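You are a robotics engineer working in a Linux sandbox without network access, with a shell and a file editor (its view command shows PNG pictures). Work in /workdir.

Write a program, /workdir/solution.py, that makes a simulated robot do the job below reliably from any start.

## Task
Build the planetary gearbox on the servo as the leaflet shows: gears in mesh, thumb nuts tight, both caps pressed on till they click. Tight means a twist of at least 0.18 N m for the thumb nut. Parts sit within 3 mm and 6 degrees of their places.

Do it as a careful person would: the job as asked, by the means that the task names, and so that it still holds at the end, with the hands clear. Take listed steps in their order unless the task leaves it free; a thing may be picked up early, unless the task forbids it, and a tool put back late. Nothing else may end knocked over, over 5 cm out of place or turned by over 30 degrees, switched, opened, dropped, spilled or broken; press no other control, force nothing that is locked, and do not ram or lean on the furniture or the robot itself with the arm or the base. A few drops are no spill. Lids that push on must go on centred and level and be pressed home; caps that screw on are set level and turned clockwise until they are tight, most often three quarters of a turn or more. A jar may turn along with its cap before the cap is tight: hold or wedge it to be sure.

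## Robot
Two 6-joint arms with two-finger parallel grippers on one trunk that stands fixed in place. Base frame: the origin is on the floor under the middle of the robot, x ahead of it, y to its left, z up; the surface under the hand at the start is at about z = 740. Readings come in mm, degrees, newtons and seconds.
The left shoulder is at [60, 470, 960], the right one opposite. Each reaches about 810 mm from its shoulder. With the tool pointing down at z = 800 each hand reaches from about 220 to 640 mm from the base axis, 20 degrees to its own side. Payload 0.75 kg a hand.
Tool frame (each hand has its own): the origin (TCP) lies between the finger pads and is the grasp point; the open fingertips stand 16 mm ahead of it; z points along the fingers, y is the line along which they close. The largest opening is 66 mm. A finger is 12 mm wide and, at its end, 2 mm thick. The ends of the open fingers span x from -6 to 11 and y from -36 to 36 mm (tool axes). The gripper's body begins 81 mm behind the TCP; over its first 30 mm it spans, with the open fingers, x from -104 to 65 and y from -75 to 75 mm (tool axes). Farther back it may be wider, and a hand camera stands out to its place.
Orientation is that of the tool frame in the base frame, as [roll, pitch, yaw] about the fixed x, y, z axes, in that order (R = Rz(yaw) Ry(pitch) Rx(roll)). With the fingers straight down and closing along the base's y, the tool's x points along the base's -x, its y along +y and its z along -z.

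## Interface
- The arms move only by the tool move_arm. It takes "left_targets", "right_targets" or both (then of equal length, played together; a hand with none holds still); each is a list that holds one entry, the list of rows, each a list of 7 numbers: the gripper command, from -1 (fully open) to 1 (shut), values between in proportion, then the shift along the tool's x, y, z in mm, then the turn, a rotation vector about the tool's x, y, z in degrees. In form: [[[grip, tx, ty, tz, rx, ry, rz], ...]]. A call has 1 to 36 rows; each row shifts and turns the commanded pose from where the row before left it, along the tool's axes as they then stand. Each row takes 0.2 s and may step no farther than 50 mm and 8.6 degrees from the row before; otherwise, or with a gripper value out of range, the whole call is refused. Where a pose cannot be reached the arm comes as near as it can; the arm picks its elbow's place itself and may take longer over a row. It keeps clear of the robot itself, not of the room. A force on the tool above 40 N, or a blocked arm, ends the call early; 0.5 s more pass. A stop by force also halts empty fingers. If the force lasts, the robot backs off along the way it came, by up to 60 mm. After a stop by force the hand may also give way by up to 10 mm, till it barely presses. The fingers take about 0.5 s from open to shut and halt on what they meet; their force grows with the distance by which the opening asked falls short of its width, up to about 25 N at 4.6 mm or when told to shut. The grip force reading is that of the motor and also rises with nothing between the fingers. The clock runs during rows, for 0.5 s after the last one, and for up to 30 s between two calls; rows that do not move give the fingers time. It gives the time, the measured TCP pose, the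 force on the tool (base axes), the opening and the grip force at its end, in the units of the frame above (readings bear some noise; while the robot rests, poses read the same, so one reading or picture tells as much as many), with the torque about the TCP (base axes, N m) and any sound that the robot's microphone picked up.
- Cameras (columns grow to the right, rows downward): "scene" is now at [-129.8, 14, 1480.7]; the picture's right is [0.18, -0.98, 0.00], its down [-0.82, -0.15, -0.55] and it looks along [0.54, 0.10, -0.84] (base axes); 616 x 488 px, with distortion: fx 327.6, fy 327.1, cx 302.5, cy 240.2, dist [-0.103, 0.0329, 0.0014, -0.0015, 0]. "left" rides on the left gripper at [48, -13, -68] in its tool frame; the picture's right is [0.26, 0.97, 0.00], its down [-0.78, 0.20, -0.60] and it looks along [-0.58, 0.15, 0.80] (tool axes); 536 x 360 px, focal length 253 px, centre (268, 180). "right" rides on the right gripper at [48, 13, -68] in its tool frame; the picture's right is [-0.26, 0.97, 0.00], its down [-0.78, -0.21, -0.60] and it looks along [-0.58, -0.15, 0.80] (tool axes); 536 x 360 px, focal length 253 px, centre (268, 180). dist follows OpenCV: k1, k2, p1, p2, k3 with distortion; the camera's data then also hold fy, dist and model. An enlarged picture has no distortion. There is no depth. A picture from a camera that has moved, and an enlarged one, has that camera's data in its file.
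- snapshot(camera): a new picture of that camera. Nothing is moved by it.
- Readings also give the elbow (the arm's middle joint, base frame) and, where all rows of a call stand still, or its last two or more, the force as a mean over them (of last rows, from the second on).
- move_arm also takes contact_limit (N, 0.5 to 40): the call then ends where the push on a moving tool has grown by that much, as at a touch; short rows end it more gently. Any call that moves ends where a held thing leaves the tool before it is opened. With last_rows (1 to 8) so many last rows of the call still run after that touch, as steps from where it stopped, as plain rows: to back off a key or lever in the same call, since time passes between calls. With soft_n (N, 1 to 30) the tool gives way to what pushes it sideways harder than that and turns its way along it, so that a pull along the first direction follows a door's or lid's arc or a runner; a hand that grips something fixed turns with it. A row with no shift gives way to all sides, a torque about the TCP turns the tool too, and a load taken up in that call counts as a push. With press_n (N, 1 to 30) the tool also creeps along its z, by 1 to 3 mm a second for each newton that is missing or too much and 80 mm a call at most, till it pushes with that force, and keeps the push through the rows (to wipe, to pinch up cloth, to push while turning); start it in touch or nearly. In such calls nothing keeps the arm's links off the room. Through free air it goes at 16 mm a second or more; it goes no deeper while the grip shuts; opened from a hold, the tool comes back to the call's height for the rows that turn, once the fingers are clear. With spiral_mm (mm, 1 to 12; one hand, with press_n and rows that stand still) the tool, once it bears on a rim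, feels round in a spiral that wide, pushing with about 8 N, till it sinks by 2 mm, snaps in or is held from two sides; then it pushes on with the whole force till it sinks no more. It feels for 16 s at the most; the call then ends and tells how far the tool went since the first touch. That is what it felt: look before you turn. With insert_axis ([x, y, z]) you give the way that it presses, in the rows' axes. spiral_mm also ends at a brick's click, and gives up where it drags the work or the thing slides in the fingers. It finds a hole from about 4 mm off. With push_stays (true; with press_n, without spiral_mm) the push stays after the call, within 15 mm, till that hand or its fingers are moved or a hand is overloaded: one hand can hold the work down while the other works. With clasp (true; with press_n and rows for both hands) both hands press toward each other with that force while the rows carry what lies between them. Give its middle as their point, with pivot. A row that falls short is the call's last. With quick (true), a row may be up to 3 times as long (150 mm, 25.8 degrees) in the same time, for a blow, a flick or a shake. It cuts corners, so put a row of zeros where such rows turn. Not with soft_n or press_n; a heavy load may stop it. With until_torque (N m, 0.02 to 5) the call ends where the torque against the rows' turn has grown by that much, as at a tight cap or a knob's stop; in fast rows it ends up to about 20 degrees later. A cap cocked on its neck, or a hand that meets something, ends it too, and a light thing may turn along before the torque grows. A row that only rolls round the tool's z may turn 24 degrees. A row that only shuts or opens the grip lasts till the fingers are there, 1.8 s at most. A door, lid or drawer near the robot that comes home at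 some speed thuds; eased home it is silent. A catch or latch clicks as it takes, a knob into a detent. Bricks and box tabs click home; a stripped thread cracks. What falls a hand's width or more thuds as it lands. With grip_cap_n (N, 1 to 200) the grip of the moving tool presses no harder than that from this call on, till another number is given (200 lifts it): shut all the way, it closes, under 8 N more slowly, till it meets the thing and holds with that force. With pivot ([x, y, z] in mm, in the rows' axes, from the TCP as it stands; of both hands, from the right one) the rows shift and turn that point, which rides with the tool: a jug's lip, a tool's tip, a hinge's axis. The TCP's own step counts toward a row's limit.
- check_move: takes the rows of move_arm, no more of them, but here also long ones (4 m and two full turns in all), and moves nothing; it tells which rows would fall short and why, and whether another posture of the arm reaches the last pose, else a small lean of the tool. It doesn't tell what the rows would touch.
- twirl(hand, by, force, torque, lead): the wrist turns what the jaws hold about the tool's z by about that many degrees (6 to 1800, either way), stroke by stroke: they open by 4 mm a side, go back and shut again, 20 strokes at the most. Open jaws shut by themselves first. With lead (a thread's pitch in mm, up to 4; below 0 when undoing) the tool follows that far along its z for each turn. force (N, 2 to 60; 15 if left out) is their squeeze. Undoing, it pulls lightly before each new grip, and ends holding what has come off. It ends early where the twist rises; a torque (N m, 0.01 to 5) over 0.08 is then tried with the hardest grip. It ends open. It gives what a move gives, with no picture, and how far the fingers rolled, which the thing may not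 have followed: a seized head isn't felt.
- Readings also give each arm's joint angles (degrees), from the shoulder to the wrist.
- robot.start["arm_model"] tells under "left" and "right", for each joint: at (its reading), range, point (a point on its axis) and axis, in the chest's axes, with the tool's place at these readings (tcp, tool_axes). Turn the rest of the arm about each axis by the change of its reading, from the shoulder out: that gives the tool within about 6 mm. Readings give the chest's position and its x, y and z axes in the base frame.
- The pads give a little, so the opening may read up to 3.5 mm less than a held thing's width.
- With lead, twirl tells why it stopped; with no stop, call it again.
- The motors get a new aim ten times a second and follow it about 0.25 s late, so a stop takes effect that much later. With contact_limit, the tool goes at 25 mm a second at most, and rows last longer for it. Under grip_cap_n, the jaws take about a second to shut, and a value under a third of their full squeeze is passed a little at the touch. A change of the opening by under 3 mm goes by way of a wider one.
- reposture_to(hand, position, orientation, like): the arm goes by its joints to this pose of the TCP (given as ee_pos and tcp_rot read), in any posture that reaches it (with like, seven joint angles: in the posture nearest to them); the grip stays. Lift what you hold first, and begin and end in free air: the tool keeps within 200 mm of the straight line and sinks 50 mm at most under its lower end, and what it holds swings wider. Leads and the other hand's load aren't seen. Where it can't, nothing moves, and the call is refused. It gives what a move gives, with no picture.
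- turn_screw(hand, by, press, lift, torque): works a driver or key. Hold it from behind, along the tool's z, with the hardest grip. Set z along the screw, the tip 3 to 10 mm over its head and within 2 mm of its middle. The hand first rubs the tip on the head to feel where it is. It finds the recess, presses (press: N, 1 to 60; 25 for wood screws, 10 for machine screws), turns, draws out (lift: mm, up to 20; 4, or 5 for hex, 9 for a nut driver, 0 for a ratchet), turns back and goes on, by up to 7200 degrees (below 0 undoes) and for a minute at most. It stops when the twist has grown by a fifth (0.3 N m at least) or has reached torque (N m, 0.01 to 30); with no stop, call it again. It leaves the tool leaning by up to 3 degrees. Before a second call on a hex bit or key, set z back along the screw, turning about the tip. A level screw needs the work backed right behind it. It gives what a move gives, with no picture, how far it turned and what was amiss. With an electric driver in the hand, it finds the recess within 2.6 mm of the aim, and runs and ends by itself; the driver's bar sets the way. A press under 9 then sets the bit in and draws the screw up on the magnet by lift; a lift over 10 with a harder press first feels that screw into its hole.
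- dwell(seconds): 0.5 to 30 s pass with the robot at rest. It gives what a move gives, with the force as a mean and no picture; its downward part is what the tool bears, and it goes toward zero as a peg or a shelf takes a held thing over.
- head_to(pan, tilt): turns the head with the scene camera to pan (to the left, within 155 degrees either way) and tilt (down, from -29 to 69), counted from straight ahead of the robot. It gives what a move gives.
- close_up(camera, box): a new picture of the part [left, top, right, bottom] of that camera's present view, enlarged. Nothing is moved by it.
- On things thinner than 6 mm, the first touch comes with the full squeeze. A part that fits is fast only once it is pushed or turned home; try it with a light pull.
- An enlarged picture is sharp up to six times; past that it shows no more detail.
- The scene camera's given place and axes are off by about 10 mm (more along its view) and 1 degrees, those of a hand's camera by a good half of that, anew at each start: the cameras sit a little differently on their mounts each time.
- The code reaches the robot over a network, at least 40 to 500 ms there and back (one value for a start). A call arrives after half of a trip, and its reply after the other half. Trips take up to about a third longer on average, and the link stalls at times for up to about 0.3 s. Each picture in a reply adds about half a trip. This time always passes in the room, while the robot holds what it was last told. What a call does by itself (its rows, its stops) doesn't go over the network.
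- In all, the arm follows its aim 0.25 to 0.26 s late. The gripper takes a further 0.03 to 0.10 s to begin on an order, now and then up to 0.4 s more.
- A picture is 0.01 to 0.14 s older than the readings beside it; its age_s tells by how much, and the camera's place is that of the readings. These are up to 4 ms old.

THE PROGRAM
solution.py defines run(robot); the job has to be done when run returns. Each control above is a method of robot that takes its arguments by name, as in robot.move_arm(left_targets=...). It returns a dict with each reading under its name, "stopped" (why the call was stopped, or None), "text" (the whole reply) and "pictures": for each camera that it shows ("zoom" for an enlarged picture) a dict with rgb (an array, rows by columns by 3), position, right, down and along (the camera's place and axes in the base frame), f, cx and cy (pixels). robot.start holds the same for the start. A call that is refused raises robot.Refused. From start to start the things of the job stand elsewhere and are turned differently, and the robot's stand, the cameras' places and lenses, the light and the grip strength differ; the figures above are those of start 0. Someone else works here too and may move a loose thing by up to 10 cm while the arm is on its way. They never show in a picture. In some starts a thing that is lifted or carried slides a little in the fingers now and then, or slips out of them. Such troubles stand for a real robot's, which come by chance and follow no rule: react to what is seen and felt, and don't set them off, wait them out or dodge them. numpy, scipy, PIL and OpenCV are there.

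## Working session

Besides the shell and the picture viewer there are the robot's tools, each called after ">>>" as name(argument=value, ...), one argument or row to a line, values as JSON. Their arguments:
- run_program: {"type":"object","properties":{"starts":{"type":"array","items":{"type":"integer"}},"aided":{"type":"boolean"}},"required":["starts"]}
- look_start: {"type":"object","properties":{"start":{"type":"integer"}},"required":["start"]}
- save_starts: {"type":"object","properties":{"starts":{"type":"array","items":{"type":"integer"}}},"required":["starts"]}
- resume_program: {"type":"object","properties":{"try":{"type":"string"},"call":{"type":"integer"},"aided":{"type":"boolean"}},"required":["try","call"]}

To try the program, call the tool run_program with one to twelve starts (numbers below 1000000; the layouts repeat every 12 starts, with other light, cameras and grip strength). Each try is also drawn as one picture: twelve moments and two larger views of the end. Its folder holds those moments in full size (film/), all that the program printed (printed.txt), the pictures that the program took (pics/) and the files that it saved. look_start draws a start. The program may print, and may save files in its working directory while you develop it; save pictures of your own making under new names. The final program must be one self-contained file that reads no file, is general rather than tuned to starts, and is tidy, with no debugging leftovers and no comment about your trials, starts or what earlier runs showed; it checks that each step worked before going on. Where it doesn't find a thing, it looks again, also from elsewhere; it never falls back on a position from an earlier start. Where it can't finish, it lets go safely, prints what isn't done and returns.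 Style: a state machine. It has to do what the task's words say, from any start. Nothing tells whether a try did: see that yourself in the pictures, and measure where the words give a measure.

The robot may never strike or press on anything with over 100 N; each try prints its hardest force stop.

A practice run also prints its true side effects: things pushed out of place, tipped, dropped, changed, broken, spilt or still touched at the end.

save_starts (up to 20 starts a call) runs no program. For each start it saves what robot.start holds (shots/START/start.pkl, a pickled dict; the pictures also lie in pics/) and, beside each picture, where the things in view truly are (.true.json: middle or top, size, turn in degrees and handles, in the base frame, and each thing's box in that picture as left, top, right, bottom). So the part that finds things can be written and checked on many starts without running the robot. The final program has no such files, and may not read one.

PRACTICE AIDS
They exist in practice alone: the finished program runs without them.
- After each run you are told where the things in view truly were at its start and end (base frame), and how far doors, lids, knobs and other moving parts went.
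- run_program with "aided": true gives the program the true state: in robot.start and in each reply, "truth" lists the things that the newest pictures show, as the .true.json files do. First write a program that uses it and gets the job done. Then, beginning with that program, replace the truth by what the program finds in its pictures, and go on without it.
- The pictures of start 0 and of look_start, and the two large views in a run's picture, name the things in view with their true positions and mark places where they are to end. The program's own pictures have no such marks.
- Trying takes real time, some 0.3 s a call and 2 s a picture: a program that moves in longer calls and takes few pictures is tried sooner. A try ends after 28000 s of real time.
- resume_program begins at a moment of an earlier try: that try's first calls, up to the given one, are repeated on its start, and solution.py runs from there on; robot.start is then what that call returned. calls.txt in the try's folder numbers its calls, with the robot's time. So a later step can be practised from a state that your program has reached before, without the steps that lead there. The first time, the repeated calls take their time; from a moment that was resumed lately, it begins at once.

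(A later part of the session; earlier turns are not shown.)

>>> run_program(
  starts=[211,216,217,218,219,220,221,222,224,225,226,227],
  aided=true,
)

```text
start 211: the program ran to its end; ended at 1713 s after 957 calls; force stops 0; side effects: none; picture: runs/033_start211/film.png
truly, at the start (base frame, mm): gearbox servo middle [483.0, 138.0, 794.0], turned 90.0 degrees; ring gear middle [558.0, 296.0, 758.0], turned 173.0 degrees; planet gear middle [618.0, 414.0, 760.0], turned -46.0 degrees; flanged bush middle [676.0, 196.0, 760.0], turned 96.0 degrees; planet gear middle [682.0, 445.0, 756.0], turned 90.0 degrees; flanged bush middle [674.0, 61.0, 760.0], turned -57.0 degrees; planet gear middle [343.0, 207.0, 751.0], turned 16.0 degrees; sun gear middle [357.0, 281.0, 755.0], turned 53.0 degrees; spacer sleeve middle [476.0, 308.0, 764.0], turned -174.0 degrees; spacer sleeve middle [444.0, -94.0, 764.0], turned -33.0 degrees; spacer sleeve middle [376.0, 1.0, 755.0], turned -12.0 degrees; gearbox cover middle [610.0, -73.0, 760.0], turned -90.0 degrees; magnet cap middle [296.0, 294.0, 747.0], turned -132.0 degrees; thumb nut middle [581.0, -207.0, 752.0], turned -174.0 degrees; thumb nut middle [323.0, -148.0, 747.0], turned 1.0 degrees; thumb nut middle [303.0, -4.0, 747.0], turned 101.0 degrees
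truly, at the end (base frame, mm): gearbox servo middle [484.0, 140.0, 794.0], turned 97.0 degrees; ring gear middle [484.0, 140.0, 802.0], turned -168.0 degrees; flanged bush middle [454.0, 137.0, 808.0], turned 50.0 degrees; planet gear middle [454.0, 137.0, 809.0], turned -172.0 degrees; flanged bush middle [495.0, 168.0, 808.0], turned -169.0 degrees; planet gear middle [502.0, 117.0, 809.0], turned 5.0 degrees; planet gear middle [495.0, 168.0, 809.0], turned 125.0 degrees; sun gear middle [484.0, 141.0, 813.0], turned 54.0 degrees; spacer sleeve middle [460.0, 81.0, 808.0], turned -5.0 degrees; spacer sleeve middle [547.0, 149.0, 808.0], turned -98.0 degrees; spacer sleeve middle [445.0, 191.0, 808.0], turned -8.0 degrees; gearbox cover middle [484.0, 140.0, 834.0], turned -23.0 degrees; thumb nut middle [547.0, 149.0, 834.0], turned 111.0 degrees; thumb nut middle [459.0, 81.0, 834.0], turned 110.0 degrees; thumb nut middle [445.0, 191.0, 834.0], turned -150.0 degrees; encoder cap middle [484.0, 140.0, 844.0], turned 126.0 degrees
ring gear on: -1.3 mm from its seat
flanged bush on: -1.5 mm from its seat
flanged bush on: -0.1 mm from its seat
flanged bush on: +1.5 mm from its seat
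planet gear on: +0.2 mm from its seat
planet gear on: +1.4 mm from its seat
planet gear on: +1.7 mm from its seat
sun gear on: +1.2 mm from its seat
magnet cap on: -0.0 mm from its seat, clicked
spacer sleeve on: +1.1 mm from its seat
spacer sleeve on: -1.4 mm from its seat
spacer sleeve on: -2.4 mm from its seat
cover on: -2.3 mm from its seat
thumb nut on: it bore 0.31 N m
thumb nut on: it bore 0.36 N m
thumb nut on: it bore 0.47 N m
encoder cap on: -0.7 mm from its seat, clicked

start 216: the program ran to its end; ended at 1589 s after 923 calls; force stops 0; side effects: none; picture: runs/033_start216/film.png
truly, at the start (base frame, mm): gearbox servo middle [540.0, 120.0, 794.0], turned -90.0 degrees; ring gear middle [594.0, 287.0, 758.0], turned -74.0 degrees; flanged bush middle [575.0, 384.0, 760.0], turned 61.0 degrees; planet gear middle [661.0, 434.0, 760.0], turned 39.0 degrees; flanged bush middle [401.0, 37.0, 760.0], turned 143.0 degrees; planet gear middle [503.0, 389.0, 760.0], turned -86.0 degrees; flanged bush middle [419.0, 191.0, 760.0], turned 179.0 degrees; planet gear middle [301.0, 177.0, 751.0], turned 35.0 degrees; sun gear middle [331.0, 268.0, 755.0], turned 149.0 degrees; spacer sleeve middle [334.0, -185.0, 755.0], turned -152.0 degrees; spacer sleeve middle [324.0, 46.0, 755.0], turned 76.0 degrees; spacer sleeve middle [405.0, -172.0, 764.0], turned -119.0 degrees; gearbox cover middle [609.0, -134.0, 760.0], turned -93.0 degrees; magnet cap middle [355.0, 209.0, 747.0], turned -4.0 degrees; thumb nut middle [481.0, 308.0, 756.0], turned 139.0 degrees; thumb nut middle [348.0, -45.0, 747.0], turned 89.0 degrees
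truly, at the end (base frame, mm): gearbox servo middle [526.0, 141.0, 794.0], turned -102.0 degrees; ring gear middle [526.0, 141.0, 802.0], turned -113.0 degrees; flanged bush middle [517.0, 169.0, 808.0], turned 165.0 degrees; planet gear middle [506.0, 119.0, 809.0], turned -151.0 degrees; flanged bush middle [555.0, 134.0, 808.0], turned -178.0 degrees; planet gear middle [555.0, 135.0, 809.0], turned -92.0 degrees; flanged bush middle [506.0, 119.0, 808.0], turned 25.0 degrees; planet gear middle [517.0, 169.0, 809.0], turned 179.0 degrees; sun gear middle [526.0, 141.0, 813.0], turned 113.0 degrees; spacer sleeve middle [545.0, 80.0, 808.0], turned 43.0 degrees; spacer sleeve middle [569.0, 188.0, 808.0], turned 2.0 degrees; spacer sleeve middle [464.0, 154.0, 808.0], turned -60.0 degrees; gearbox cover middle [526.0, 140.0, 834.0], turned -102.0 degrees; magnet cap middle [526.0, 141.0, 836.0], turned -74.0 degrees; thumb nut middle [463.0, 154.0, 834.0], turned -143.0 degrees; thumb nut middle [569.0, 188.0, 834.0], turned -146.0 degrees
ring gear on: -0.3 mm from its seat
flanged bush on: +2.2 mm from its seat
flanged bush on: -1.1 mm from its seat
flanged bush on: +0.6 mm from its seat
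planet gear on: +0.5 mm from its seat
planet gear on: -0.1 mm from its seat
planet gear on: +0.9 mm from its seat
sun gear on: +0.6 mm from its seat
magnet cap on: -0.7 mm from its seat, clicked
spacer sleeve on: -1.1 mm from its seat
spacer sleeve on: -0.7 mm from its seat
spacer sleeve on: -2.0 mm from its seat
cover on: -1.7 mm from its seat
thumb nut on: it bore 0.32 N m
thumb nut on: it bore 0.30 N m
thumb nut on: it bore 0.32 N m
encoder cap on: -1.4 mm from its seat, clicked

start 217: the program ran to its end; ended at 1871 s after 917 calls; force stops 0; side effects: none; picture: runs/033_start217/film.png
truly, at the start (base frame, mm): gearbox servo middle [550.0, 120.0, 794.0], turned -88.0 degrees; ring gear middle [613.0, 290.0, 758.0], turned -88.0 degrees; flanged bush middle [650.0, 62.0, 760.0], turned -20.0 degrees; planet gear middle [661.0, 121.0, 760.0], turned 75.0 degrees; flanged bush middle [521.0, 391.0, 760.0], turned -155.0 degrees; planet gear middle [524.0, 301.0, 760.0], turned 173.0 degrees; flanged bush middle [414.0, 167.0, 760.0], turned 44.0 degrees; planet gear middle [279.0, 234.0, 751.0], turned 69.0 degrees; sun gear middle [337.0, 65.0, 755.0], turned 112.0 degrees; spacer sleeve middle [499.0, -121.0, 764.0], turned -79.0 degrees; spacer sleeve middle [542.0, -188.0, 764.0], turned -125.0 degrees; spacer sleeve middle [268.0, 33.0, 755.0], turned -91.0 degrees; gearbox cover middle [610.0, -66.0, 760.0], turned -88.0 degrees; magnet cap middle [351.0, 438.0, 747.0], turned 27.0 degrees; thumb nut middle [415.0, 0.0, 756.0], turned -25.0 degrees; thumb nut middle [368.0, 244.0, 747.0], turned 134.0 degrees
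truly, at the end (base frame, mm): gearbox servo middle [522.0, 151.0, 794.0], turned -95.0 degrees; ring gear middle [522.0, 152.0, 802.0], turned -137.0 degrees; flanged bush middle [505.0, 127.0, 808.0], turned -88.0 degrees; planet gear middle [505.0, 127.0, 809.0], turned -88.0 degrees; flanged bush middle [552.0, 149.0, 808.0], turned -146.0 degrees; planet gear middle [509.0, 178.0, 809.0], turned -29.0 degrees; flanged bush middle [509.0, 179.0, 808.0], turned -115.0 degrees; sun gear middle [522.0, 151.0, 813.0], turned 154.0 degrees; spacer sleeve middle [550.0, 94.0, 808.0], turned 97.0 degrees; spacer sleeve middle [459.0, 156.0, 808.0], turned -43.0 degrees; spacer sleeve middle [558.0, 203.0, 808.0], turned -47.0 degrees; gearbox cover middle [522.0, 151.0, 834.0], turned -95.0 degrees; magnet cap middle [522.0, 151.0, 836.0], turned -31.0 degrees; thumb nut middle [459.0, 156.0, 834.0], turned 30.0 degrees; thumb nut middle [550.0, 93.0, 834.0], turned -158.0 degrees; thumb nut middle [559.0, 204.0, 834.0], turned -148.0 degrees
ring gear on: -0.4 mm from its seat
Setback: the flanged bush is not where it was seen
flanged bush on: +2.1 mm from its seat
flanged bush on: +1.0 mm from its seat
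flanged bush on: -0.5 mm from its seat
planet gear on: +0.3 mm from its seat
planet gear on: +0.2 mm from its seat
Setback: the left hand is held off its aim
planet gear on: +1.0 mm from its seat
sun gear on: +0.1 mm from its seat
magnet cap on: -0.6 mm from its seat, clicked
spacer sleeve on: -1.4 mm from its seat
spacer sleeve on: -0.7 mm from its seat
spacer sleeve on: -1.6 mm from its seat
cover on: -2.0 mm from its seat
thumb nut on: it bore 0.27 N m
thumb nut on: it bore 0.34 N m
thumb nut on: it bore 0.30 N m
encoder cap on: -1.5 mm from its seat, clicked

start 218: the program ran to its end; ended at 1511 s after 900 calls; force stops 0; side effects: none; picture: runs/033_start218/film.png
truly, at the start (base frame, mm): gearbox servo middle [540.0, 120.0, 794.0], turned -90.0 degrees; ring gear middle [591.0, 311.0, 758.0], turned 89.0 degrees; flanged bush middle [484.0, 446.0, 751.0], turned -133.0 degrees; planet gear middle [585.0, 443.0, 757.0], turned -170.0 degrees; flanged bush middle [414.0, 353.0, 760.0], turned -137.0 degrees; planet gear middle [326.0, 362.0, 751.0], turned -137.0 degrees; flanged bush middle [271.0, 353.0, 751.0], turned -27.0 degrees; planet gear middle [483.0, 357.0, 760.0], turned 161.0 degrees; sun gear middle [386.0, 188.0, 760.0], turned 74.0 degrees; spacer sleeve middle [474.0, -208.0, 755.0], turned 129.0 degrees; spacer sleeve middle [639.0, 88.0, 764.0], turned 75.0 degrees; spacer sleeve middle [320.0, -5.0, 755.0], turned 150.0 degrees; gearbox cover middle [595.0, -67.0, 760.0], turned -90.0 degrees; magnet cap middle [657.0, 215.0, 756.0], turned -179.0 degrees; thumb nut middle [298.0, 115.0, 747.0], turned -138.0 degrees; thumb nut middle [388.0, -243.0, 747.0], turned -36.0 degrees
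truly, at the end (base frame, mm): gearbox servo middle [525.0, 143.0, 794.0], turned -89.0 degrees; ring gear middle [524.0, 143.0, 802.0], turned 56.0 degrees; flanged bush middle [510.0, 117.0, 808.0], turned 26.0 degrees; planet gear middle [509.0, 117.0, 809.0], turned 154.0 degrees; flanged bush middle [554.0, 143.0, 808.0], turned -108.0 degrees; planet gear middle [509.0, 169.0, 809.0], turned 5.0 degrees; flanged bush middle [509.0, 169.0, 808.0], turned 156.0 degrees; planet gear middle [554.0, 143.0, 809.0], turned -176.0 degrees; sun gear middle [524.0, 143.0, 813.0], turned 71.0 degrees; spacer sleeve middle [461.0, 142.0, 808.0], turned -139.0 degrees; spacer sleeve middle [557.0, 87.0, 808.0], turned 122.0 degrees; spacer sleeve middle [556.0, 199.0, 808.0], turned 91.0 degrees; gearbox cover middle [525.0, 144.0, 834.0], turned 31.0 degrees; magnet cap middle [525.0, 143.0, 836.0], turned 150.0 degrees; thumb nut middle [461.0, 143.0, 834.0], turned -90.0 degrees; thumb nut middle [557.0, 88.0, 834.0], turned 119.0 degrees
ring gear on: -0.1 mm from its seat
flanged bush on: +2.6 mm from its seat
flanged bush on: -1.3 mm from its seat
flanged bush on: +0.2 mm from its seat
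planet gear on: +0.6 mm from its seat
planet gear on: -0.2 mm from its seat
planet gear on: +1.1 mm from its seat
sun gear on: +0.7 mm from its seat
magnet cap on: -1.3 mm from its seat, clicked
spacer sleeve on: -1.2 mm from its seat
spacer sleeve on: -2.0 mm from its seat
spacer sleeve on: -1.4 mm from its seat
cover on: -1.7 mm from its seat
thumb nut on: it bore 0.31 N m
thumb nut on: it bore 0.25 N m
thumb nut on: it bore 0.32 N m
Setback: the encoder cap is not where it was seen
encoder cap on: -1.2 mm from its seat, clicked
Not done: one flanged bush may not be home

start 219: the program ran to its end; ended at 1627 s after 919 calls; force stops 0; side effects: none; picture: runs/033_start219/film.png
truly, at the start (base frame, mm): gearbox servo middle [501.0, 115.0, 794.0], turned 8.0 degrees; ring gear middle [533.0, 299.0, 758.0], turned -131.0 degrees; flanged bush middle [284.0, 307.0, 751.0], turned 44.0 degrees; planet gear middle [607.0, 429.0, 760.0], turned -47.0 degrees; flanged bush middle [324.0, 143.0, 751.0], turned -53.0 degrees; planet gear middle [656.0, 160.0, 760.0], turned -117.0 degrees; flanged bush middle [407.0, 392.0, 760.0], turned 160.0 degrees; planet gear middle [757.0, 404.0, 751.0], turned 73.0 degrees; sun gear middle [422.0, 311.0, 764.0], turned 111.0 degrees; spacer sleeve middle [343.0, 306.0, 755.0], turned -160.0 degrees; spacer sleeve middle [617.0, 65.0, 764.0], turned -152.0 degrees; spacer sleeve middle [547.0, -172.0, 764.0], turned -32.0 degrees; gearbox cover middle [605.0, -64.0, 760.0], turned -8.0 degrees; magnet cap middle [510.0, 429.0, 756.0], turned 0.0 degrees; thumb nut middle [346.0, 235.0, 747.0], turned 28.0 degrees; thumb nut middle [605.0, -180.0, 756.0], turned -18.0 degrees
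truly, at the end (base frame, mm): gearbox servo middle [502.0, 120.0, 794.0], turned 15.0 degrees; ring gear middle [502.0, 120.0, 802.0], turned -130.0 degrees; flanged bush middle [531.0, 112.0, 808.0], turned 77.0 degrees; planet gear middle [495.0, 149.0, 809.0], turned -13.0 degrees; flanged bush middle [481.0, 99.0, 808.0], turned 177.0 degrees; planet gear middle [481.0, 100.0, 809.0], turned 137.0 degrees; flanged bush middle [494.0, 149.0, 808.0], turned -80.0 degrees; planet gear middle [530.0, 112.0, 809.0], turned 75.0 degrees; sun gear middle [502.0, 120.0, 813.0], turned 148.0 degrees; spacer sleeve middle [441.0, 137.0, 808.0], turned -147.0 degrees; spacer sleeve middle [547.0, 164.0, 808.0], turned 140.0 degrees; spacer sleeve middle [518.0, 58.0, 808.0], turned 147.0 degrees; gearbox cover middle [502.0, 119.0, 834.0], turned 15.0 degrees; thumb nut middle [440.0, 137.0, 834.0], turned 79.0 degrees; thumb nut middle [548.0, 165.0, 834.0], turned -172.0 degrees; thumb nut middle [518.0, 58.0, 834.0], turned 156.0 degrees
ring gear on: -0.8 mm from its seat
flanged bush on: -0.5 mm from its seat
flanged bush on: -0.4 mm from its seat
flanged bush on: +1.7 mm from its seat
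planet gear on: -0.1 mm from its seat
planet gear on: +0.3 mm from its seat
planet gear on: +0.4 mm from its seat
sun gear on: +0.6 mm from its seat
magnet cap on: -0.2 mm from its seat, clicked
spacer sleeve on: -0.6 mm from its seat
spacer sleeve on: -1.4 mm from its seat
Setback: the left arm was stopped on its way
Setback: the spacer sleeve is not on its post
spacer sleeve on: -1.1 mm from its seat
Setback: the left arm was stopped on its way
cover on: -1.5 mm from its seat
thumb nut on: it bore 0.31 N m
thumb nut on: it bore 0.28 N m
thumb nut on: it bore 0.32 N m
encoder cap on: +0.0 mm from its seat, clicked

start 220: the program ran to its end; ended at 1843 s after 885 calls; force stops 0; side effects: none; picture: runs/033_start220/film.png
truly, at the start (base frame, mm): gearbox servo middle [540.0, 120.0, 794.0], turned -90.0 degrees; ring gear middle [536.0, 368.0, 758.0], turned 152.0 degrees; flanged bush middle [320.0, 189.0, 751.0], turned -115.0 degrees; planet gear middle [412.0, 285.0, 760.0], turned -147.0 degrees; flanged bush middle [387.0, 60.0, 751.0], turned -160.0 degrees; planet gear middle [657.0, 116.0, 760.0], turned 73.0 degrees; flanged bush middle [347.0, 104.0, 751.0], turned 168.0 degrees; planet gear middle [730.0, 417.0, 751.0], turned 175.0 degrees; sun gear middle [272.0, 183.0, 755.0], turned 165.0 degrees; spacer sleeve middle [381.0, 228.0, 747.0], turned 97.0 degrees; spacer sleeve middle [307.0, -98.0, 755.0], turned 137.0 degrees; spacer sleeve middle [350.0, -173.0, 755.0], turned -140.0 degrees; gearbox cover middle [609.0, -51.0, 760.0], turned 92.0 degrees; magnet cap middle [421.0, 414.0, 756.0], turned 96.0 degrees; thumb nut middle [546.0, -172.0, 756.0], turned 94.0 degrees; thumb nut middle [298.0, 130.0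, 747.0], turned 26.0 degrees
truly, at the end (base frame, mm): gearbox servo middle [501.0, 121.0, 794.0], turned -97.0 degrees; ring gear middle [501.0, 121.0, 802.0], turned 101.0 degrees; flanged bush middle [489.0, 148.0, 808.0], turned 14.0 degrees; planet gear middle [531.0, 117.0, 809.0], turned -118.0 degrees; flanged bush middle [531.0, 117.0, 808.0], turned -118.0 degrees; planet gear middle [483.0, 98.0, 809.0], turned 31.0 degrees; flanged bush middle [483.0, 97.0, 808.0], turned 119.0 degrees; planet gear middle [489.0, 148.0, 809.0], turned -89.0 degrees; sun gear middle [501.0, 121.0, 813.0], turned -179.0 degrees; spacer sleeve middle [539.0, 172.0, 808.0], turned 7.0 degrees; spacer sleeve middle [438.0, 129.0, 808.0], turned -154.0 degrees; spacer sleeve middle [527.0, 62.0, 808.0], turned 30.0 degrees; gearbox cover middle [501.0, 121.0, 834.0], turned 143.0 degrees; magnet cap middle [501.0, 121.0, 836.0], turned 37.0 degrees; thumb nut middle [526.0, 62.0, 834.0], turned -130.0 degrees; thumb nut middle [540.0, 172.0, 834.0], turned 141.0 degrees
Setback: the fingers missed the ring gear
ring gear on: -0.6 mm from its seat
flanged bush on: +2.2 mm from its seat
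flanged bush on: -1.2 mm from its seat
flanged bush on: -0.2 mm from its seat
planet gear on: +0.7 mm from its seat
planet gear on: -0.1 mm from its seat
planet gear on: +0.6 mm from its seat
sun gear on: +0.4 mm from its seat
magnet cap on: -0.3 mm from its seat, clicked
spacer sleeve on: -1.2 mm from its seat
spacer sleeve on: -0.6 mm from its seat
spacer sleeve on: -1.9 mm from its seat
cover on: -1.9 mm from its seat
thumb nut on: it bore 0.31 N m
thumb nut on: it bore 0.27 N m
thumb nut on: it bore 0.33 N m
encoder cap on: -2.0 mm from its seat, clicked

start 221: the program ran to its end; ended at 1396 s after 807 calls; force stops 0; side effects: none; picture: runs/033_start221/film.png
truly, at the start (base frame, mm): gearbox servo middle [540.0, 120.0, 794.0], turned -90.0 degrees; ring gear middle [607.0, 300.0, 758.0], turned -170.0 degrees; flanged bush middle [639.0, 51.0, 760.0], turned -177.0 degrees; planet gear middle [481.0, 366.0, 760.0], turned 78.0 degrees; flanged bush middle [343.0, 29.0, 751.0], turned 141.0 degrees; planet gear middle [570.0, 397.0, 760.0], turned -90.0 degrees; flanged bush middle [318.0, 300.0, 751.0], turned 136.0 degrees; planet gear middle [461.0, 432.0, 760.0], turned 34.0 degrees; sun gear middle [668.0, 198.0, 764.0], turned 169.0 degrees; spacer sleeve middle [304.0, 58.0, 755.0], turned -135.0 degrees; spacer sleeve middle [308.0, 124.0, 755.0], turned 83.0 degrees; spacer sleeve middle [497.0, -48.0, 764.0], turned -120.0 degrees; gearbox cover middle [595.0, -67.0, 760.0], turned -90.0 degrees; magnet cap middle [332.0, 414.0, 747.0], turned -102.0 degrees; thumb nut middle [428.0, -34.0, 756.0], turned 173.0 degrees; thumb nut middle [346.0, 178.0, 747.0], turned -66.0 degrees
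truly, at the end (base frame, mm): gearbox servo middle [526.0, 142.0, 794.0], turned -95.0 degrees; ring gear middle [526.0, 143.0, 802.0], turned -168.0 degrees; flanged bush middle [556.0, 140.0, 808.0], turned 172.0 degrees; planet gear middle [509.0, 118.0, 809.0], turned -31.0 degrees; flanged bush middle [509.0, 118.0, 808.0], turned 64.0 degrees; planet gear middle [513.0, 169.0, 809.0], turned 1.0 degrees; flanged bush middle [513.0, 169.0, 808.0], turned -90.0 degrees; planet gear middle [556.0, 140.0, 809.0], turned -60.0 degrees; sun gear middle [526.0, 142.0, 813.0], turned 125.0 degrees; spacer sleeve middle [463.0, 147.0, 808.0], turned -80.0 degrees; spacer sleeve middle [553.0, 84.0, 808.0], turned -128.0 degrees; spacer sleeve middle [562.0, 194.0, 808.0], turned -174.0 degrees; gearbox cover middle [526.0, 142.0, 834.0], turned -95.0 degrees; magnet cap middle [526.0, 142.0, 836.0], turned -154.0 degrees; thumb nut middle [563.0, 195.0, 834.0], turned -37.0 degrees; thumb nut middle [554.0, 84.0, 834.0], turned 16.0 degrees
ring gear on: -0.4 mm from its seat
flanged bush on: -0.6 mm from its seat
flanged bush on: -0.3 mm from its seat
flanged bush on: +2.0 mm from its seat
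planet gear on: +0.2 mm from its seat
planet gear on: +0.4 mm from its seat
planet gear on: -0.0 mm from its seat
sun gear on: +0.7 mm from its seat
magnet cap on: -0.3 mm from its seat, clicked
spacer sleeve on: -0.7 mm from its seat
spacer sleeve on: -1.2 mm from its seat
spacer sleeve on: -1.7 mm from its seat
cover on: -1.8 mm from its seat
thumb nut on: it bore 0.22 N m
thumb nut on: it bore 0.34 N m
thumb nut on: it bore 0.33 N m
encoder cap on: -2.3 mm from its seat, clicked

start 222: the program ran to its end; ended at 1613 s after 859 calls; force stops 0; side effects: none; picture: runs/033_start222/film.png
truly, at the start (base frame, mm): gearbox servo middle [530.0, 112.0, 794.0], turned -91.0 degrees; ring gear middle [600.0, 278.0, 758.0], turned -91.0 degrees; flanged bush middle [395.0, 443.0, 751.0], turned 104.0 degrees; planet gear middle [765.0, 431.0, 751.0], turned 128.0 degrees; flanged bush middle [274.0, -2.0, 751.0], turned -162.0 degrees; planet gear middle [438.0, 411.0, 760.0], turned -90.0 degrees; flanged bush middle [511.0, 353.0, 760.0], turned -15.0 degrees; planet gear middle [408.0, 187.0, 760.0], turned 18.0 degrees; sun gear middle [309.0, 174.0, 755.0], turned -167.0 degrees; spacer sleeve middle [420.0, -131.0, 764.0], turned -21.0 degrees; spacer sleeve middle [645.0, 145.0, 764.0], turned 128.0 degrees; spacer sleeve middle [653.0, 26.0, 764.0], turned -125.0 degrees; gearbox cover middle [575.0, -124.0, 760.0], turned 4.0 degrees; magnet cap middle [476.0, 366.0, 756.0], turned 16.0 degrees; thumb nut middle [311.0, -128.0, 747.0], turned -19.0 degrees; thumb nut middle [452.0, -2.0, 756.0], turned -114.0 degrees
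truly, at the end (base frame, mm): gearbox servo middle [523.0, 133.0, 794.0], turned -100.0 degrees; ring gear middle [522.0, 134.0, 802.0], turned -91.0 degrees; flanged bush middle [552.0, 128.0, 808.0], turned 57.0 degrees; planet gear middle [552.0, 128.0, 809.0], turned -177.0 degrees; flanged bush middle [512.0, 161.0, 808.0], turned -4.0 degrees; planet gear middle [513.0, 161.0, 809.0], turned 3.0 degrees; flanged bush middle [504.0, 110.0, 808.0], turned -131.0 degrees; planet gear middle [504.0, 111.0, 809.0], turned -87.0 degrees; sun gear middle [523.0, 133.0, 813.0], turned 172.0 degrees; spacer sleeve middle [564.0, 182.0, 808.0], turned 33.0 degrees; spacer sleeve middle [545.0, 73.0, 808.0], turned 85.0 degrees; gearbox cover middle [522.0, 132.0, 834.0], turned 21.0 degrees; magnet cap middle [523.0, 133.0, 836.0], turned -40.0 degrees; thumb nut middle [545.0, 73.0, 834.0], turned 98.0 degrees; thumb nut middle [564.0, 182.0, 834.0], turned 6.0 degrees; thumb nut middle [460.0, 144.0, 834.0], turned 114.0 degrees
ring gear on: -1.3 mm from its seat
Setback: the left arm was stopped on its way
flanged bush on: -0.0 mm from its seat
flanged bush on: +0.7 mm from its seat
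flanged bush on: +1.9 mm from its seat
planet gear on: -0.3 mm from its seat
planet gear on: +0.2 mm from its seat
planet gear on: +0.5 mm from its seat
sun gear on: +0.3 mm from its seat
magnet cap on: -0.2 mm from its seat, clicked
spacer sleeve on: -1.0 mm from its seat
spacer sleeve on: -1.5 mm from its seat
spacer sleeve on: -1.3 mm from its seat
cover on: -1.7 mm from its seat
thumb nut on: it bore 0.27 N m
thumb nut on: it bore 0.32 N m
thumb nut on: it bore 0.28 N m
encoder cap on: -0.8 mm from its seat, clicked

start 224: the program ran to its end; ended at 1518 s after 887 calls; force stops 0; side effects: none; picture: runs/033_start224/film.png
truly, at the start (base frame, mm): gearbox servo middle [540.0, 120.0, 794.0], turned -90.0 degrees; ring gear middle [608.0, 288.0, 758.0], turned -90.0 degrees; flanged bush middle [429.0, -38.0, 760.0], turned -156.0 degrees; planet gear middle [319.0, 307.0, 751.0], turned 124.0 degrees; flanged bush middle [285.0, 154.0, 751.0], turned -152.0 degrees; planet gear middle [695.0, 447.0, 751.0], turned -100.0 degrees; flanged bush middle [387.0, 289.0, 751.0], turned -107.0 degrees; planet gear middle [632.0, 433.0, 760.0], turned 108.0 degrees; sun gear middle [429.0, 105.0, 764.0], turned 122.0 degrees; spacer sleeve middle [387.0, 215.0, 755.0], turned 5.0 degrees; spacer sleeve middle [647.0, 125.0, 764.0], turned 48.0 degrees; spacer sleeve middle [376.0, -25.0, 755.0], turned 54.0 degrees; gearbox cover middle [595.0, -67.0, 760.0], turned -90.0 degrees; magnet cap middle [575.0, 397.0, 756.0], turned -64.0 degrees; thumb nut middle [432.0, 43.0, 756.0], turned 102.0 degrees; thumb nut middle [347.0, 103.0, 747.0], turned -115.0 degrees
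truly, at the end (base frame, mm): gearbox servo middle [528.0, 138.0, 794.0], turned -88.0 degrees; ring gear middle [527.0, 139.0, 802.0], turned -79.0 degrees; flanged bush middle [513.0, 112.0, 808.0], turned 166.0 degrees; planet gear middle [557.0, 140.0, 809.0], turned 138.0 degrees; planet gear middle [513.0, 112.0, 809.0], turned -105.0 degrees; flanged bush middle [512.0, 164.0, 808.0], turned 35.0 degrees; planet gear middle [512.0, 164.0, 809.0], turned 106.0 degrees; sun gear middle [527.0, 139.0, 813.0], turned 152.0 degrees; spacer sleeve middle [558.0, 194.0, 808.0], turned -103.0 degrees; spacer sleeve middle [562.0, 84.0, 808.0], turned 156.0 degrees; spacer sleeve middle [464.0, 136.0, 808.0], turned 111.0 degrees; gearbox cover middle [528.0, 139.0, 834.0], turned 152.0 degrees; magnet cap middle [528.0, 138.0, 836.0], turned -114.0 degrees; thumb nut middle [464.0, 137.0, 834.0], turned 157.0 degrees; thumb nut middle [558.0, 195.0, 834.0], turned 44.0 degrees; thumb nut middle [561.0, 84.0, 834.0], turned -77.0 degrees
ring gear on: -0.7 mm from its seat
flanged bush on: +1.8 mm from its seat
flanged bush on: -0.6 mm from its seat
Setback: the flanged bush is not where it was seen
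flanged bush on: +0.5 mm from its seat
planet gear on: +0.3 mm from its seat
planet gear on: -0.3 mm from its seat
planet gear on: +0.2 mm from its seat
sun gear on: +0.4 mm from its seat
magnet cap on: -0.1 mm from its seat, clicked
spacer sleeve on: -0.9 mm from its seat
spacer sleeve on: -0.5 mm from its seat
Setback: the left hand is held off its aim
spacer sleeve on: -1.3 mm from its seat
cover on: -1.6 mm from its seat
thumb nut on: it bore 0.36 N m
thumb nut on: it bore 0.34 N m
thumb nut on: it bore 0.35 N m
encoder cap on: +1.5 mm from its seat, clicked

start 225: the program ran to its end; ended at 1822 s after 907 calls; force stops 0; side effects: none; picture: runs/033_start225/film.png
truly, at the start (base frame, mm): gearbox servo middle [540.0, 120.0, 794.0], turned -90.0 degrees; ring gear middle [590.0, 295.0, 758.0], turned -179.0 degrees; flanged bush middle [413.0, 207.0, 760.0], turned -13.0 degrees; planet gear middle [666.0, 424.0, 760.0], turned -166.0 degrees; flanged bush middle [345.0, 212.0, 751.0], turned -106.0 degrees; planet gear middle [559.0, 433.0, 760.0], turned -1.0 degrees; flanged bush middle [650.0, 163.0, 760.0], turned 122.0 degrees; planet gear middle [405.0, 445.0, 757.0], turned -91.0 degrees; sun gear middle [311.0, 277.0, 755.0], turned 99.0 degrees; spacer sleeve middle [391.0, -199.0, 755.0], turned 137.0 degrees; spacer sleeve middle [677.0, 91.0, 764.0], turned 166.0 degrees; spacer sleeve middle [391.0, 5.0, 755.0], turned 15.0 degrees; gearbox cover middle [595.0, -67.0, 760.0], turned -90.0 degrees; magnet cap middle [470.0, 281.0, 756.0], turned -21.0 degrees; thumb nut middle [331.0, 91.0, 747.0], turned -180.0 degrees; thumb nut middle [358.0, -47.0, 747.0], turned 116.0 degrees
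truly, at the end (base frame, mm): gearbox servo middle [514.0, 147.0, 794.0], turned -112.0 degrees; ring gear middle [514.0, 146.0, 802.0], turned 168.0 degrees; flanged bush middle [542.0, 136.0, 808.0], turned 14.0 degrees; planet gear middle [490.0, 129.0, 809.0], turned 61.0 degrees; flanged bush middle [510.0, 176.0, 808.0], turned 30.0 degrees; planet gear middle [542.0, 137.0, 809.0], turned -106.0 degrees; flanged bush middle [490.0, 128.0, 808.0], turned 31.0 degrees; planet gear middle [511.0, 176.0, 809.0], turned -60.0 degrees; sun gear middle [514.0, 146.0, 813.0], turned 55.0 degrees; spacer sleeve middle [455.0, 171.0, 808.0], turned -162.0 degrees; spacer sleeve middle [523.0, 84.0, 808.0], turned 176.0 degrees; spacer sleeve middle [564.0, 186.0, 808.0], turned -74.0 degrees; gearbox cover middle [514.0, 147.0, 834.0], turned -112.0 degrees; magnet cap middle [514.0, 147.0, 836.0], turned -34.0 degrees; thumb nut middle [564.0, 186.0, 834.0], turned -29.0 degrees; thumb nut middle [455.0, 170.0, 834.0], turned 171.0 degrees
ring gear on: -0.6 mm from its seat
flanged bush on: +1.6 mm from its seat
flanged bush on: -0.8 mm from its seat
flanged bush on: -0.1 mm from its seat
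planet gear on: -0.5 mm from its seat
planet gear on: -0.5 mm from its seat
planet gear on: -0.0 mm from its seat
sun gear on: +0.3 mm from its seat
magnet cap on: -0.4 mm from its seat, clicked
spacer sleeve on: -1.3 mm from its seat
spacer sleeve on: -1.5 mm from its seat
Setback: the left hand is held off its aim
spacer sleeve on: -1.8 mm from its seat
cover on: -1.9 mm from its seat
thumb nut on: it bore 0.30 N m
thumb nut on: it bore 0.26 N m
thumb nut on: it bore 0.35 N m
encoder cap on: -1.2 mm from its seat, clicked

start 226: the program ran to its end; ended at 1626 s after 974 calls; force stops 0; side effects: none; picture: runs/033_start226/film.png
truly, at the start (base frame, mm): gearbox servo middle [540.0, 120.0, 794.0], turned -90.0 degrees; ring gear middle [608.0, 288.0, 758.0], turned -90.0 degrees; flanged bush middle [426.0, 418.0, 760.0], turned -123.0 degrees; planet gear middle [741.0, 426.0, 751.0], turned -98.0 degrees; flanged bush middle [469.0, -39.0, 760.0], turned 48.0 degrees; planet gear middle [421.0, 266.0, 760.0], turned 146.0 degrees; flanged bush middle [668.0, 111.0, 760.0], turned 67.0 degrees; planet gear middle [651.0, 198.0, 760.0], turned 153.0 degrees; sun gear middle [653.0, 392.0, 764.0], turned 40.0 degrees; spacer sleeve middle [424.0, -110.0, 764.0], turned 74.0 degrees; spacer sleeve middle [407.0, 86.0, 764.0], turned 87.0 degrees; spacer sleeve middle [312.0, -1.0, 755.0], turned -133.0 degrees; gearbox cover middle [595.0, -67.0, 760.0], turned -90.0 degrees; magnet cap middle [432.0, 319.0, 756.0], turned -43.0 degrees; thumb nut middle [348.0, 45.0, 747.0], turned 136.0 degrees; thumb nut middle [422.0, 193.0, 756.0], turned 137.0 degrees
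truly, at the end (base frame, mm): gearbox servo middle [524.0, 145.0, 794.0], turned -97.0 degrees; ring gear middle [524.0, 146.0, 802.0], turned -132.0 degrees; flanged bush middle [554.0, 141.0, 808.0], turned -122.0 degrees; planet gear middle [513.0, 173.0, 809.0], turned 29.0 degrees; flanged bush middle [513.0, 173.0, 808.0], turned -129.0 degrees; planet gear middle [554.0, 141.0, 809.0], turned 178.0 degrees; flanged bush middle [507.0, 121.0, 808.0], turned 11.0 degrees; planet gear middle [507.0, 121.0, 809.0], turned 71.0 degrees; sun gear middle [524.0, 145.0, 813.0], turned -122.0 degrees; spacer sleeve middle [550.0, 86.0, 808.0], turned -117.0 degrees; spacer sleeve middle [461.0, 152.0, 808.0], turned 39.0 degrees; spacer sleeve middle [562.0, 196.0, 808.0], turned 161.0 degrees; gearbox cover middle [525.0, 145.0, 834.0], turned 143.0 degrees; magnet cap middle [524.0, 145.0, 836.0], turned -58.0 degrees; thumb nut middle [550.0, 86.0, 834.0], turned -20.0 degrees; thumb nut middle [562.0, 196.0, 834.0], turned -152.0 degrees
ring gear on: -0.1 mm from its seat
flanged bush on: +1.7 mm from its seat
flanged bush on: +0.7 mm from its seat
flanged bush on: +0.5 mm from its seat
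planet gear on: +0.6 mm from its seat
planet gear on: +0.1 mm from its seat
planet gear on: +0.8 mm from its seat
sun gear on: +0.7 mm from its seat
magnet cap on: -0.3 mm from its seat, clicked
spacer sleeve on: -1.0 mm from its seat
spacer sleeve on: -1.4 mm from its seat
spacer sleeve on: -1.5 mm from its seat
cover on: -1.9 mm from its seat
Setback: the left arm was stopped on its way
thumb nut on: it bore 0.28 N m
thumb nut on: it bore 0.23 N m
Setback: the thumb nut cannot be brought within reach
thumb nut on: it bore 0.32 N m
encoder cap on: -1.7 mm from its seat, clicked

start 227: the program ran to its end; ended at 1594 s after 885 calls; force stops 0; side effects: none; picture: runs/033_start227/film.png
truly, at the start (base frame, mm): gearbox servo middle [540.0, 120.0, 794.0], turned -90.0 degrees; ring gear middle [608.0, 288.0, 758.0], turned -90.0 degrees; flanged bush middle [533.0, 6.0, 760.0], turned 17.0 degrees; planet gear middle [292.0, 244.0, 751.0], turned 129.0 degrees; flanged bush middle [355.0, 286.0, 751.0], turned -116.0 degrees; planet gear middle [498.0, 444.0, 757.0], turned -113.0 degrees; flanged bush middle [456.0, 298.0, 760.0], turned -49.0 degrees; planet gear middle [770.0, 369.0, 751.0], turned 89.0 degrees; sun gear middle [661.0, 137.0, 764.0], turned 79.0 degrees; spacer sleeve middle [370.0, -27.0, 755.0], turned -71.0 degrees; spacer sleeve middle [409.0, 185.0, 764.0], turned -11.0 degrees; spacer sleeve middle [366.0, 96.0, 755.0], turned 148.0 degrees; gearbox cover middle [607.0, -144.0, 760.0], turned 175.0 degrees; magnet cap middle [652.0, 208.0, 756.0], turned 45.0 degrees; thumb nut middle [481.0, -186.0, 756.0], turned 146.0 degrees; thumb nut middle [426.0, 90.0, 756.0], turned 144.0 degrees
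truly, at the end (base frame, mm): gearbox servo middle [523.0, 134.0, 794.0], turned -95.0 degrees; ring gear middle [523.0, 133.0, 802.0], turned -95.0 degrees; flanged bush middle [553.0, 131.0, 808.0], turned 60.0 degrees; planet gear middle [511.0, 161.0, 809.0], turned -75.0 degrees; flanged bush middle [511.0, 161.0, 808.0], turned 23.0 degrees; planet gear middle [505.0, 110.0, 809.0], turned -163.0 degrees; flanged bush middle [506.0, 109.0, 808.0], turned -145.0 degrees; planet gear middle [553.0, 132.0, 809.0], turned 179.0 degrees; sun gear middle [523.0, 133.0, 813.0], turned 133.0 degrees; spacer sleeve middle [560.0, 186.0, 808.0], turned -138.0 degrees; spacer sleeve middle [550.0, 76.0, 808.0], turned 109.0 degrees; spacer sleeve middle [460.0, 139.0, 808.0], turned -167.0 degrees; gearbox cover middle [524.0, 134.0, 834.0], turned 145.0 degrees; magnet cap middle [523.0, 134.0, 836.0], turned 66.0 degrees; thumb nut middle [560.0, 186.0, 834.0], turned -70.0 degrees; thumb nut middle [550.0, 76.0, 834.0], turned 145.0 degrees
ring gear on: -0.7 mm from its seat
flanged bush on: +1.1 mm from its seat
Setback: the flanged bush is not where it was seen
flanged bush on: -0.3 mm from its seat
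flanged bush on: +2.4 mm from its seat
planet gear on: +0.6 mm from its seat
planet gear on: +1.3 mm from its seat
planet gear on: +0.6 mm from its seat
sun gear on: +0.6 mm from its seat
magnet cap on: -0.9 mm from its seat, clicked
spacer sleeve on: -1.0 mm from its seat
spacer sleeve on: -1.9 mm from its seat
spacer sleeve on: -1.4 mm from its seat
cover on: -2.3 mm from its seat
thumb nut on: it bore 0.33 N m
thumb nut on: it bore 0.35 N m
thumb nut on: it bore 0.33 N m
encoder cap on: -1.3 mm from its seat, clicked
```

```bash
cd /workdir/runs; for d in 033_start*; do grep -B5 -A1 TROUBLE $d/log.txt | grep -v "== " | cut -c1-200 | sed "s/^/${d:9} /"; done | grep -v "settle" ; grep -h "rethink" 033_start*/log.txt | sed -E 's/^ *[0-9]+ +[0-9.]+ //' | sort | uniq -c
```

```text
217  135  262.5 [('gearbox s', [464.0, 256.0, 794.0], 0, -88.0)] [('ring gear', [465.0, 256.0, 802.0], 0, -132.0)]
217  135  262.5 grasp left flanged bush [527.55 387.66 756.67] -9.99 0 0.10 line_up
217  138  269.1 inspect flanged bush 0.00 moved [16.62 -9.22  0.39] lean 0.11 z 0.04
217  138  269.1 TROUBLE the flanged bush is not where it was seen
217 --
217  308  615.3 TROUBLE the left hand is held off its aim
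218  860 1443.7 survey encoder[326. -22. 745.] 0.90;
218  860 1443.7 grasp left encoder cap [325.59 -22.45 745.28] -61.67 0 0.12 line_up
218  863 1451.7 inspect encoder cap 0.00 moved [ -1.17 -23.24   0.5 ] lean 0.03 z -9.12
218  863 1451.7 TROUBLE the encoder cap is not where it was seen
219  402  715.0 gripped 13.70 33.40 [-0.22  0.09  0.71 -0.11 -0.03  0.  ]
219  405  720.4   >> move_arm heard: thud | stopped in row 8 (left hand): the held thing left the tool; the commanded pose is now the measured one
219  405  720.4 TROUBLE the left arm was stopped on its way
219 --
219  412  729.2 track servo 0.69 1.00 [ 0.15 -0.8  -0.86  0.17  0.09  0.31]
219  415  734.4 servo 0.68 0.67 shift [ 0.45  0.24  0.56 -0.03 -0.24  0.34]
219  416  734.4 seated spacer sleeve 0.25 -12.37 0.17 [-0.64  0.13 -1.88] 0.51
219  416  734.4 [('gearbox s', [454.0, 202.0, 794.0], 0, 15.0)] [('spacer sl', [393.0, 219.0, 808.0], 0, -147.0), ('spacer sl', [535.0, 255.0, 757.0], 90, -63.0), ('spacer sl', [471.0, 140.0, 808.0], 0, 1
219  416  734.4 TROUBLE the spacer sleeve is not on its post
219 --
219  517  940.6 gripped 34.40 33.40 [ 0.25 -0.11 -0.54 -0.13 -0.14 -0.1 ]
219  518  943.3   >> move_arm stopped in row 8 (left hand): the held thing left the tool; the commanded pose is now the measured one
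219  518  943.3 TROUBLE the left arm was stopped on its way
220  123  246.8 gripped 0.00 25.60 [-0.09  0.55 -1.34  0.17 -0.19  0.08]
220  124  248.3 TROUBLE the fingers missed the ring gear
222  122  220.6 gripped 10.70 32.90 [ 0.66  0.66  1.21 -0.27  0.1   0.08]
222  125  226.4   >> move_arm stopped in row 8 (left hand): the held thing left the tool; the commanded pose is now the measured one
222  125  226.4 TROUBLE the left arm was stopped on its way
224  158  261.4 [('gearbox s', [459.0, 208.0, 794.0], 0, -89.0)] [('flanged b', [429.0, -37.0, 760.0], 0, -156.0), ('flanged b', [490.0, 208.0, 808.0], 0, -97.0), ('flanged b', [444.0, 234.0, 808.0], 0, 4
224  158  261.4 grasp right flanged bush [428.27 -36.69 757.35] 49.65 0 0.10 land
224  163  275.5 inspect flanged bush 0.00 moved [-21.83   5.63   0.39] lean 0.10 z 0.06
224  163  275.5 TROUBLE the flanged bush is not where it was seen
224 --
224  413  699.3 TROUBLE the left hand is held off its aim
225  434  879.3 TROUBLE the left hand is held off its aim
226  526  891.3 gripped 24.40 32.50 [ 0.16  1.1  -0.26  0.2  -0.24 -0.15]
226  529  896.5   >> move_arm stopped in row 9 (left hand): the held thing left the tool; the commanded pose is now the measured one
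226  529  896.5 TROUBLE the left arm was stopped on its way
226 --
226  775 1300.2 grasp left thumb nut [727.33 233.01 743.36] -4.55 42 38.43 land
226  778 1304.6 inspect thumb nut 0.40 moved [ 0.93  9.48 -0.5 ] lean 31.45 z -8.48
226  778 1304.6 rethink the thumb nut lies otherwise than it seemed
226  778 1304.6 hindrances thumb nut [728.26 242.5  742.86] [] False
226  778 1304.6 TROUBLE the thumb nut cannot be brought within reach
227  138  229.8 [('gearbox s', [465.0, 191.0, 794.0], 0, -92.0)] [('flanged b', [535.0, 9.0, 760.0], 0, 17.0), ('flanged b', [451.0, 218.0, 808.0], 0, 25.0), ('flanged b', [456.0, 300.0, 760.0], 0, -49.0)
227  138  229.8 grasp left flanged bush [455.1  300.41 756.53] -83.24 0 1.94 line_up
227  141  240.2 inspect flanged bush 0.00 moved [  4.87 -18.31   0.45] lean 179.75 z 22.03
227  141  240.2 TROUBLE the flanged bush is not where it was seen
      2 rethink the encoder cap lies otherwise than it seemed
      5 rethink the planet gear lies otherwise than it seemed
      2 rethink the spacer sleeve has swung round in the fingers
      7 rethink the spacer sleeve lies otherwise than it seemed
      1 rethink the sun gear lies otherwise than it seemed
      3 rethink the thumb nut lies otherwise than it seemed
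```

```bash
cd /workdir/runs; for d in 033_start*; do echo -n "${d:9} "; grep "seated flanged" $d/log.txt | sed -E 's/^ *([0-9]+) +[0-9.]+ seated flanged bush/\1:/' | tr -s ' ' | tr '\n' '|'; echo; done; grep -B7 "held off" 033_start*/log.txt | grep -E "settle|grasp " | cut -c1-170
```

```text
211 168: 0.57 80.24 1.00 [-0.9 0.28 2.74] 0.77|183: 0.62 93.36 1.00 [ 0.32 0.02 -1.49] 0.60|223: 0.68 110.82 1.00 [ 0.15 0.01 -0.11] 0.27|283: 0.69 114.92 1.00 [0.2 1.12 1.54] 0.51|
216 149: 0.69 112.25 1.00 [-0.79 -0.17 2.25] 0.75|172: 0.65 101.20 0.97 [-0.48 0.47 -1.07] 0.11|191: 0.68 112.08 1.00 [0.17 0.46 0.59] 0.20|
217 177: 0.67 109.32 1.00 [-0.87 -0.24 2.14] 0.50|215: 0.62 92.38 0.96 [-0.31 -0.03 1.02] 0.98|252: 0.78 140.66 1.00 [-0.14 0.22 -0.53] 0.43|
218 144: 0.71 120.92 1.00 [-0.75 -0.45 2.54] 0.59|160: 0.73 126.44 1.00 [-0.6 -0.34 2.63] 0.66|173: 0.74 127.58 1.00 [-0.7 -0.34 2.66] 0.55|188: 0.74 129.15 1.00 [-0.5 -0.33 2.62] 0.63|209: 0.67 106.81 1.00 [-0.34 0.04 -1.31] 0.10|230: 0.74 130.19 1.00 [0.26 0.16 0.21] 0.38|
219 133: 0.70 118.55 1.00 [-0.12 0.1 -0.45] 0.35|153: 0.75 132.76 1.00 [-0.05 -0.27 -0.41] 0.51|175: 0.75 131.66 1.00 [0.37 0.75 1.7 ] 0.29|
220 178: 0.67 106.66 1.00 [-0.97 -0.27 2.22] 0.42|198: 0.61 87.65 1.00 [-0.09 -0.01 -1.2 ] 0.10|220: 0.74 128.83 1.00 [ 0.26 0.05 -0.19] 0.36|
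221 122: 0.70 118.56 1.00 [-0.06 -0.05 -0.64] 0.08|145: 0.80 146.41 1.00 [ 0.24 -0.04 -0.27] 0.54|180: 0.75 131.73 1.00 [0.49 0.96 2.03] 0.33|
222 159: 0.64 99.30 1.00 [-0.31 -0.05 -0.04] 0.29|180: 0.72 124.34 1.00 [ 0.1 -0.59 0.68] 0.40|200: 0.71 119.00 1.00 [0.64 0.87 1.92] 0.40|
224 135: 0.77 138.72 1.00 [-0.47 -0.41 1.76] 0.37|158: 0.78 141.08 1.00 [-0.09 -0.11 -0.57] 0.31|220: 0.79 141.66 1.00 [-0.31 0.37 0.47] 0.21|
225 156: 0.76 134.73 1.00 [-0.76 -0.11 1.56] 0.39|177: 0.76 134.41 1.00 [ 0.07 0.06 -0.8 ] 0.23|217: 0.76 133.16 1.00 [-0.04 0.52 -0.13] 0.25|
226 158: 0.75 130.14 1.00 [-0.71 0.12 1.68] 0.62|202: 0.69 115.64 1.00 [ 0.28 -0.52 0.71] 0.33|238: 0.71 119.75 1.00 [-0.18 0.37 0.46] 0.22|
227 138: 0.60 88.38 0.92 [-0.25 -0.16 1.13] 0.52|175: 0.73 125.83 1.00 [ 0.45 -0.08 -0.29] 0.51|214: 0.68 111.22 1.00 [0.42 0.57 2.51] 0.71|226: 0.68 112.61 1.00 [0.34 0.68 2.39] 0.74|
033_start217/log.txt- 301  603.4    settle [ 0.48 -0.58 -0.47] 0.27 [-0.07 -0.51  1.04  0.23 -0.78 -0.19] [-1  1 -1  1  1 -1]
033_start217/log.txt- 302  605.5    settle [-0.53  0.75 -2.15] 0.55 [-0.01 -0.42  0.66  0.19 -0.77 -0.11] [-1  1 -1  1 -1 -1]
033_start217/log.txt- 303  607.2    settle [-1.67  0.89  0.15] 0.37 [ 0.02  0.43 -0.72 -0.13 -0.01 -0.09] [-1 -1  1  1 -1 -1]
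033_start217/log.txt- 304  608.9    settle [-0.12 -0.3  -2.07] 0.19 [ 0.   -0.23  0.04 -0.15  0.21 -0.04] [-1  1 -1  1 -1 -1]
033_start217/log.txt- 305  610.6    settle [-1.63  1.37 -2.75] 0.64 [ 0.05 -0.12 -0.04 -0.08 -0.48  0.06] [-1 -1  1  1 -1 -1]
033_start217/log.txt- 306  612.0    settle [ 2.83 -1.32  4.91] 0.37 [ 0.03 -0.29  1.41 -0.05 -0.75  0.02] [-1 -1 -1  1 -1 -1]
033_start217/log.txt- 307  613.4    settle [ 1.18 -0.32  3.94] 0.49 [ 0.03  0.43 -0.3  -0.01  0.35  0.04] [-1 -1  1  1 -1 -1]
033_start224/log.txt- 406  688.6    settle [-0.49  0.16 -1.27] 0.33 [-0.02 -0.38  0.6   0.06 -0.55  0.  ] [-1  1 -1  1  1 -1]
033_start224/log.txt- 407  690.5    settle [ 0.59 -1.24 -1.2 ] 0.12 [-0.04 -0.92  1.64 -0.11 -0.78 -0.  ] [-1  1 -1  1 -1 -1]
033_start224/log.txt- 408  692.1    settle [-1.72  0.98 -4.8 ] 0.69 [ 0.05 -0.56  0.39 -0.19 -0.51  0.19] [-1 -1  1  1 -1 -1]
033_start224/log.txt- 409  693.1    settle [ 0.5  -0.32  1.53] 0.32 [ 0.06  0.25 -0.29 -0.24  0.28  0.3 ] [-1 -1  1  1 -1 -1]
033_start224/log.txt- 410  694.8    settle [-2.25  1.11 -5.49] 0.71 [ 0.05 -0.23 -0.41 -0.24  0.02  0.46] [-1  1  1  1 -1 -1]
033_start224/log.txt- 411  696.6    settle [ 3.97 -1.5   6.15] 0.89 [ 0.07 -0.26  1.45 -0.04 -0.3   0.07] [-1 -1 -1  1 -1 -1]
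033_start224/log.txt- 412  697.6    settle [ 0.94 -0.29  2.68] 0.37 [ 0.03  0.26 -0.09 -0.04  0.14  0.25] [ 1 -1  1  1 -1 -1]
033_start225/log.txt- 427  868.4    settle [-1.02  1.02 -2.98] 0.37 [ 0.01 -0.09 -0.23  0.13 -0.04 -0.06] [ 1  1 -1 -1  1  1]
033_start225/log.txt- 428  870.2    settle [-3.07  1.61 -3.74] 0.67 [-0.01  0.35 -1.14 -0.03  0.12  0.14] [ 1  1 -1  1  1 -1]
033_start225/log.txt- 429  871.5    settle [-2.97  1.51 -3.64] 0.66 [-0.02  0.32 -1.06 -0.03  0.09  0.13] [ 1  1 -1  1  1 -1]
033_start225/log.txt- 430  872.8    settle [-1.1   0.16 -2.66] 0.34 [-0.03 -0.12 -0.15 -0.01  0.01  0.2 ] [ 1  1 -1  1  1 -1]
033_start225/log.txt- 431  874.5    settle [ 0.05 -0.69  2.12] 0.27 [-0.03  0.22 -0.1  -0.1   0.04  0.27] [ 1 -1 -1  1  1 -1]
033_start225/log.txt- 432  876.1    settle [-1.44  0.26 -2.01] 0.60 [ 0.01 -0.08  0.01 -0.33 -0.4   0.61] [-1  1 -1  1  1 -1]
033_start225/log.txt- 433  877.5    settle [-1.14  0.27 -2.21] 0.50 [ 0.02 -0.18  0.14 -0.33 -0.4   0.12] [-1  1 -1  1  1  1]
```

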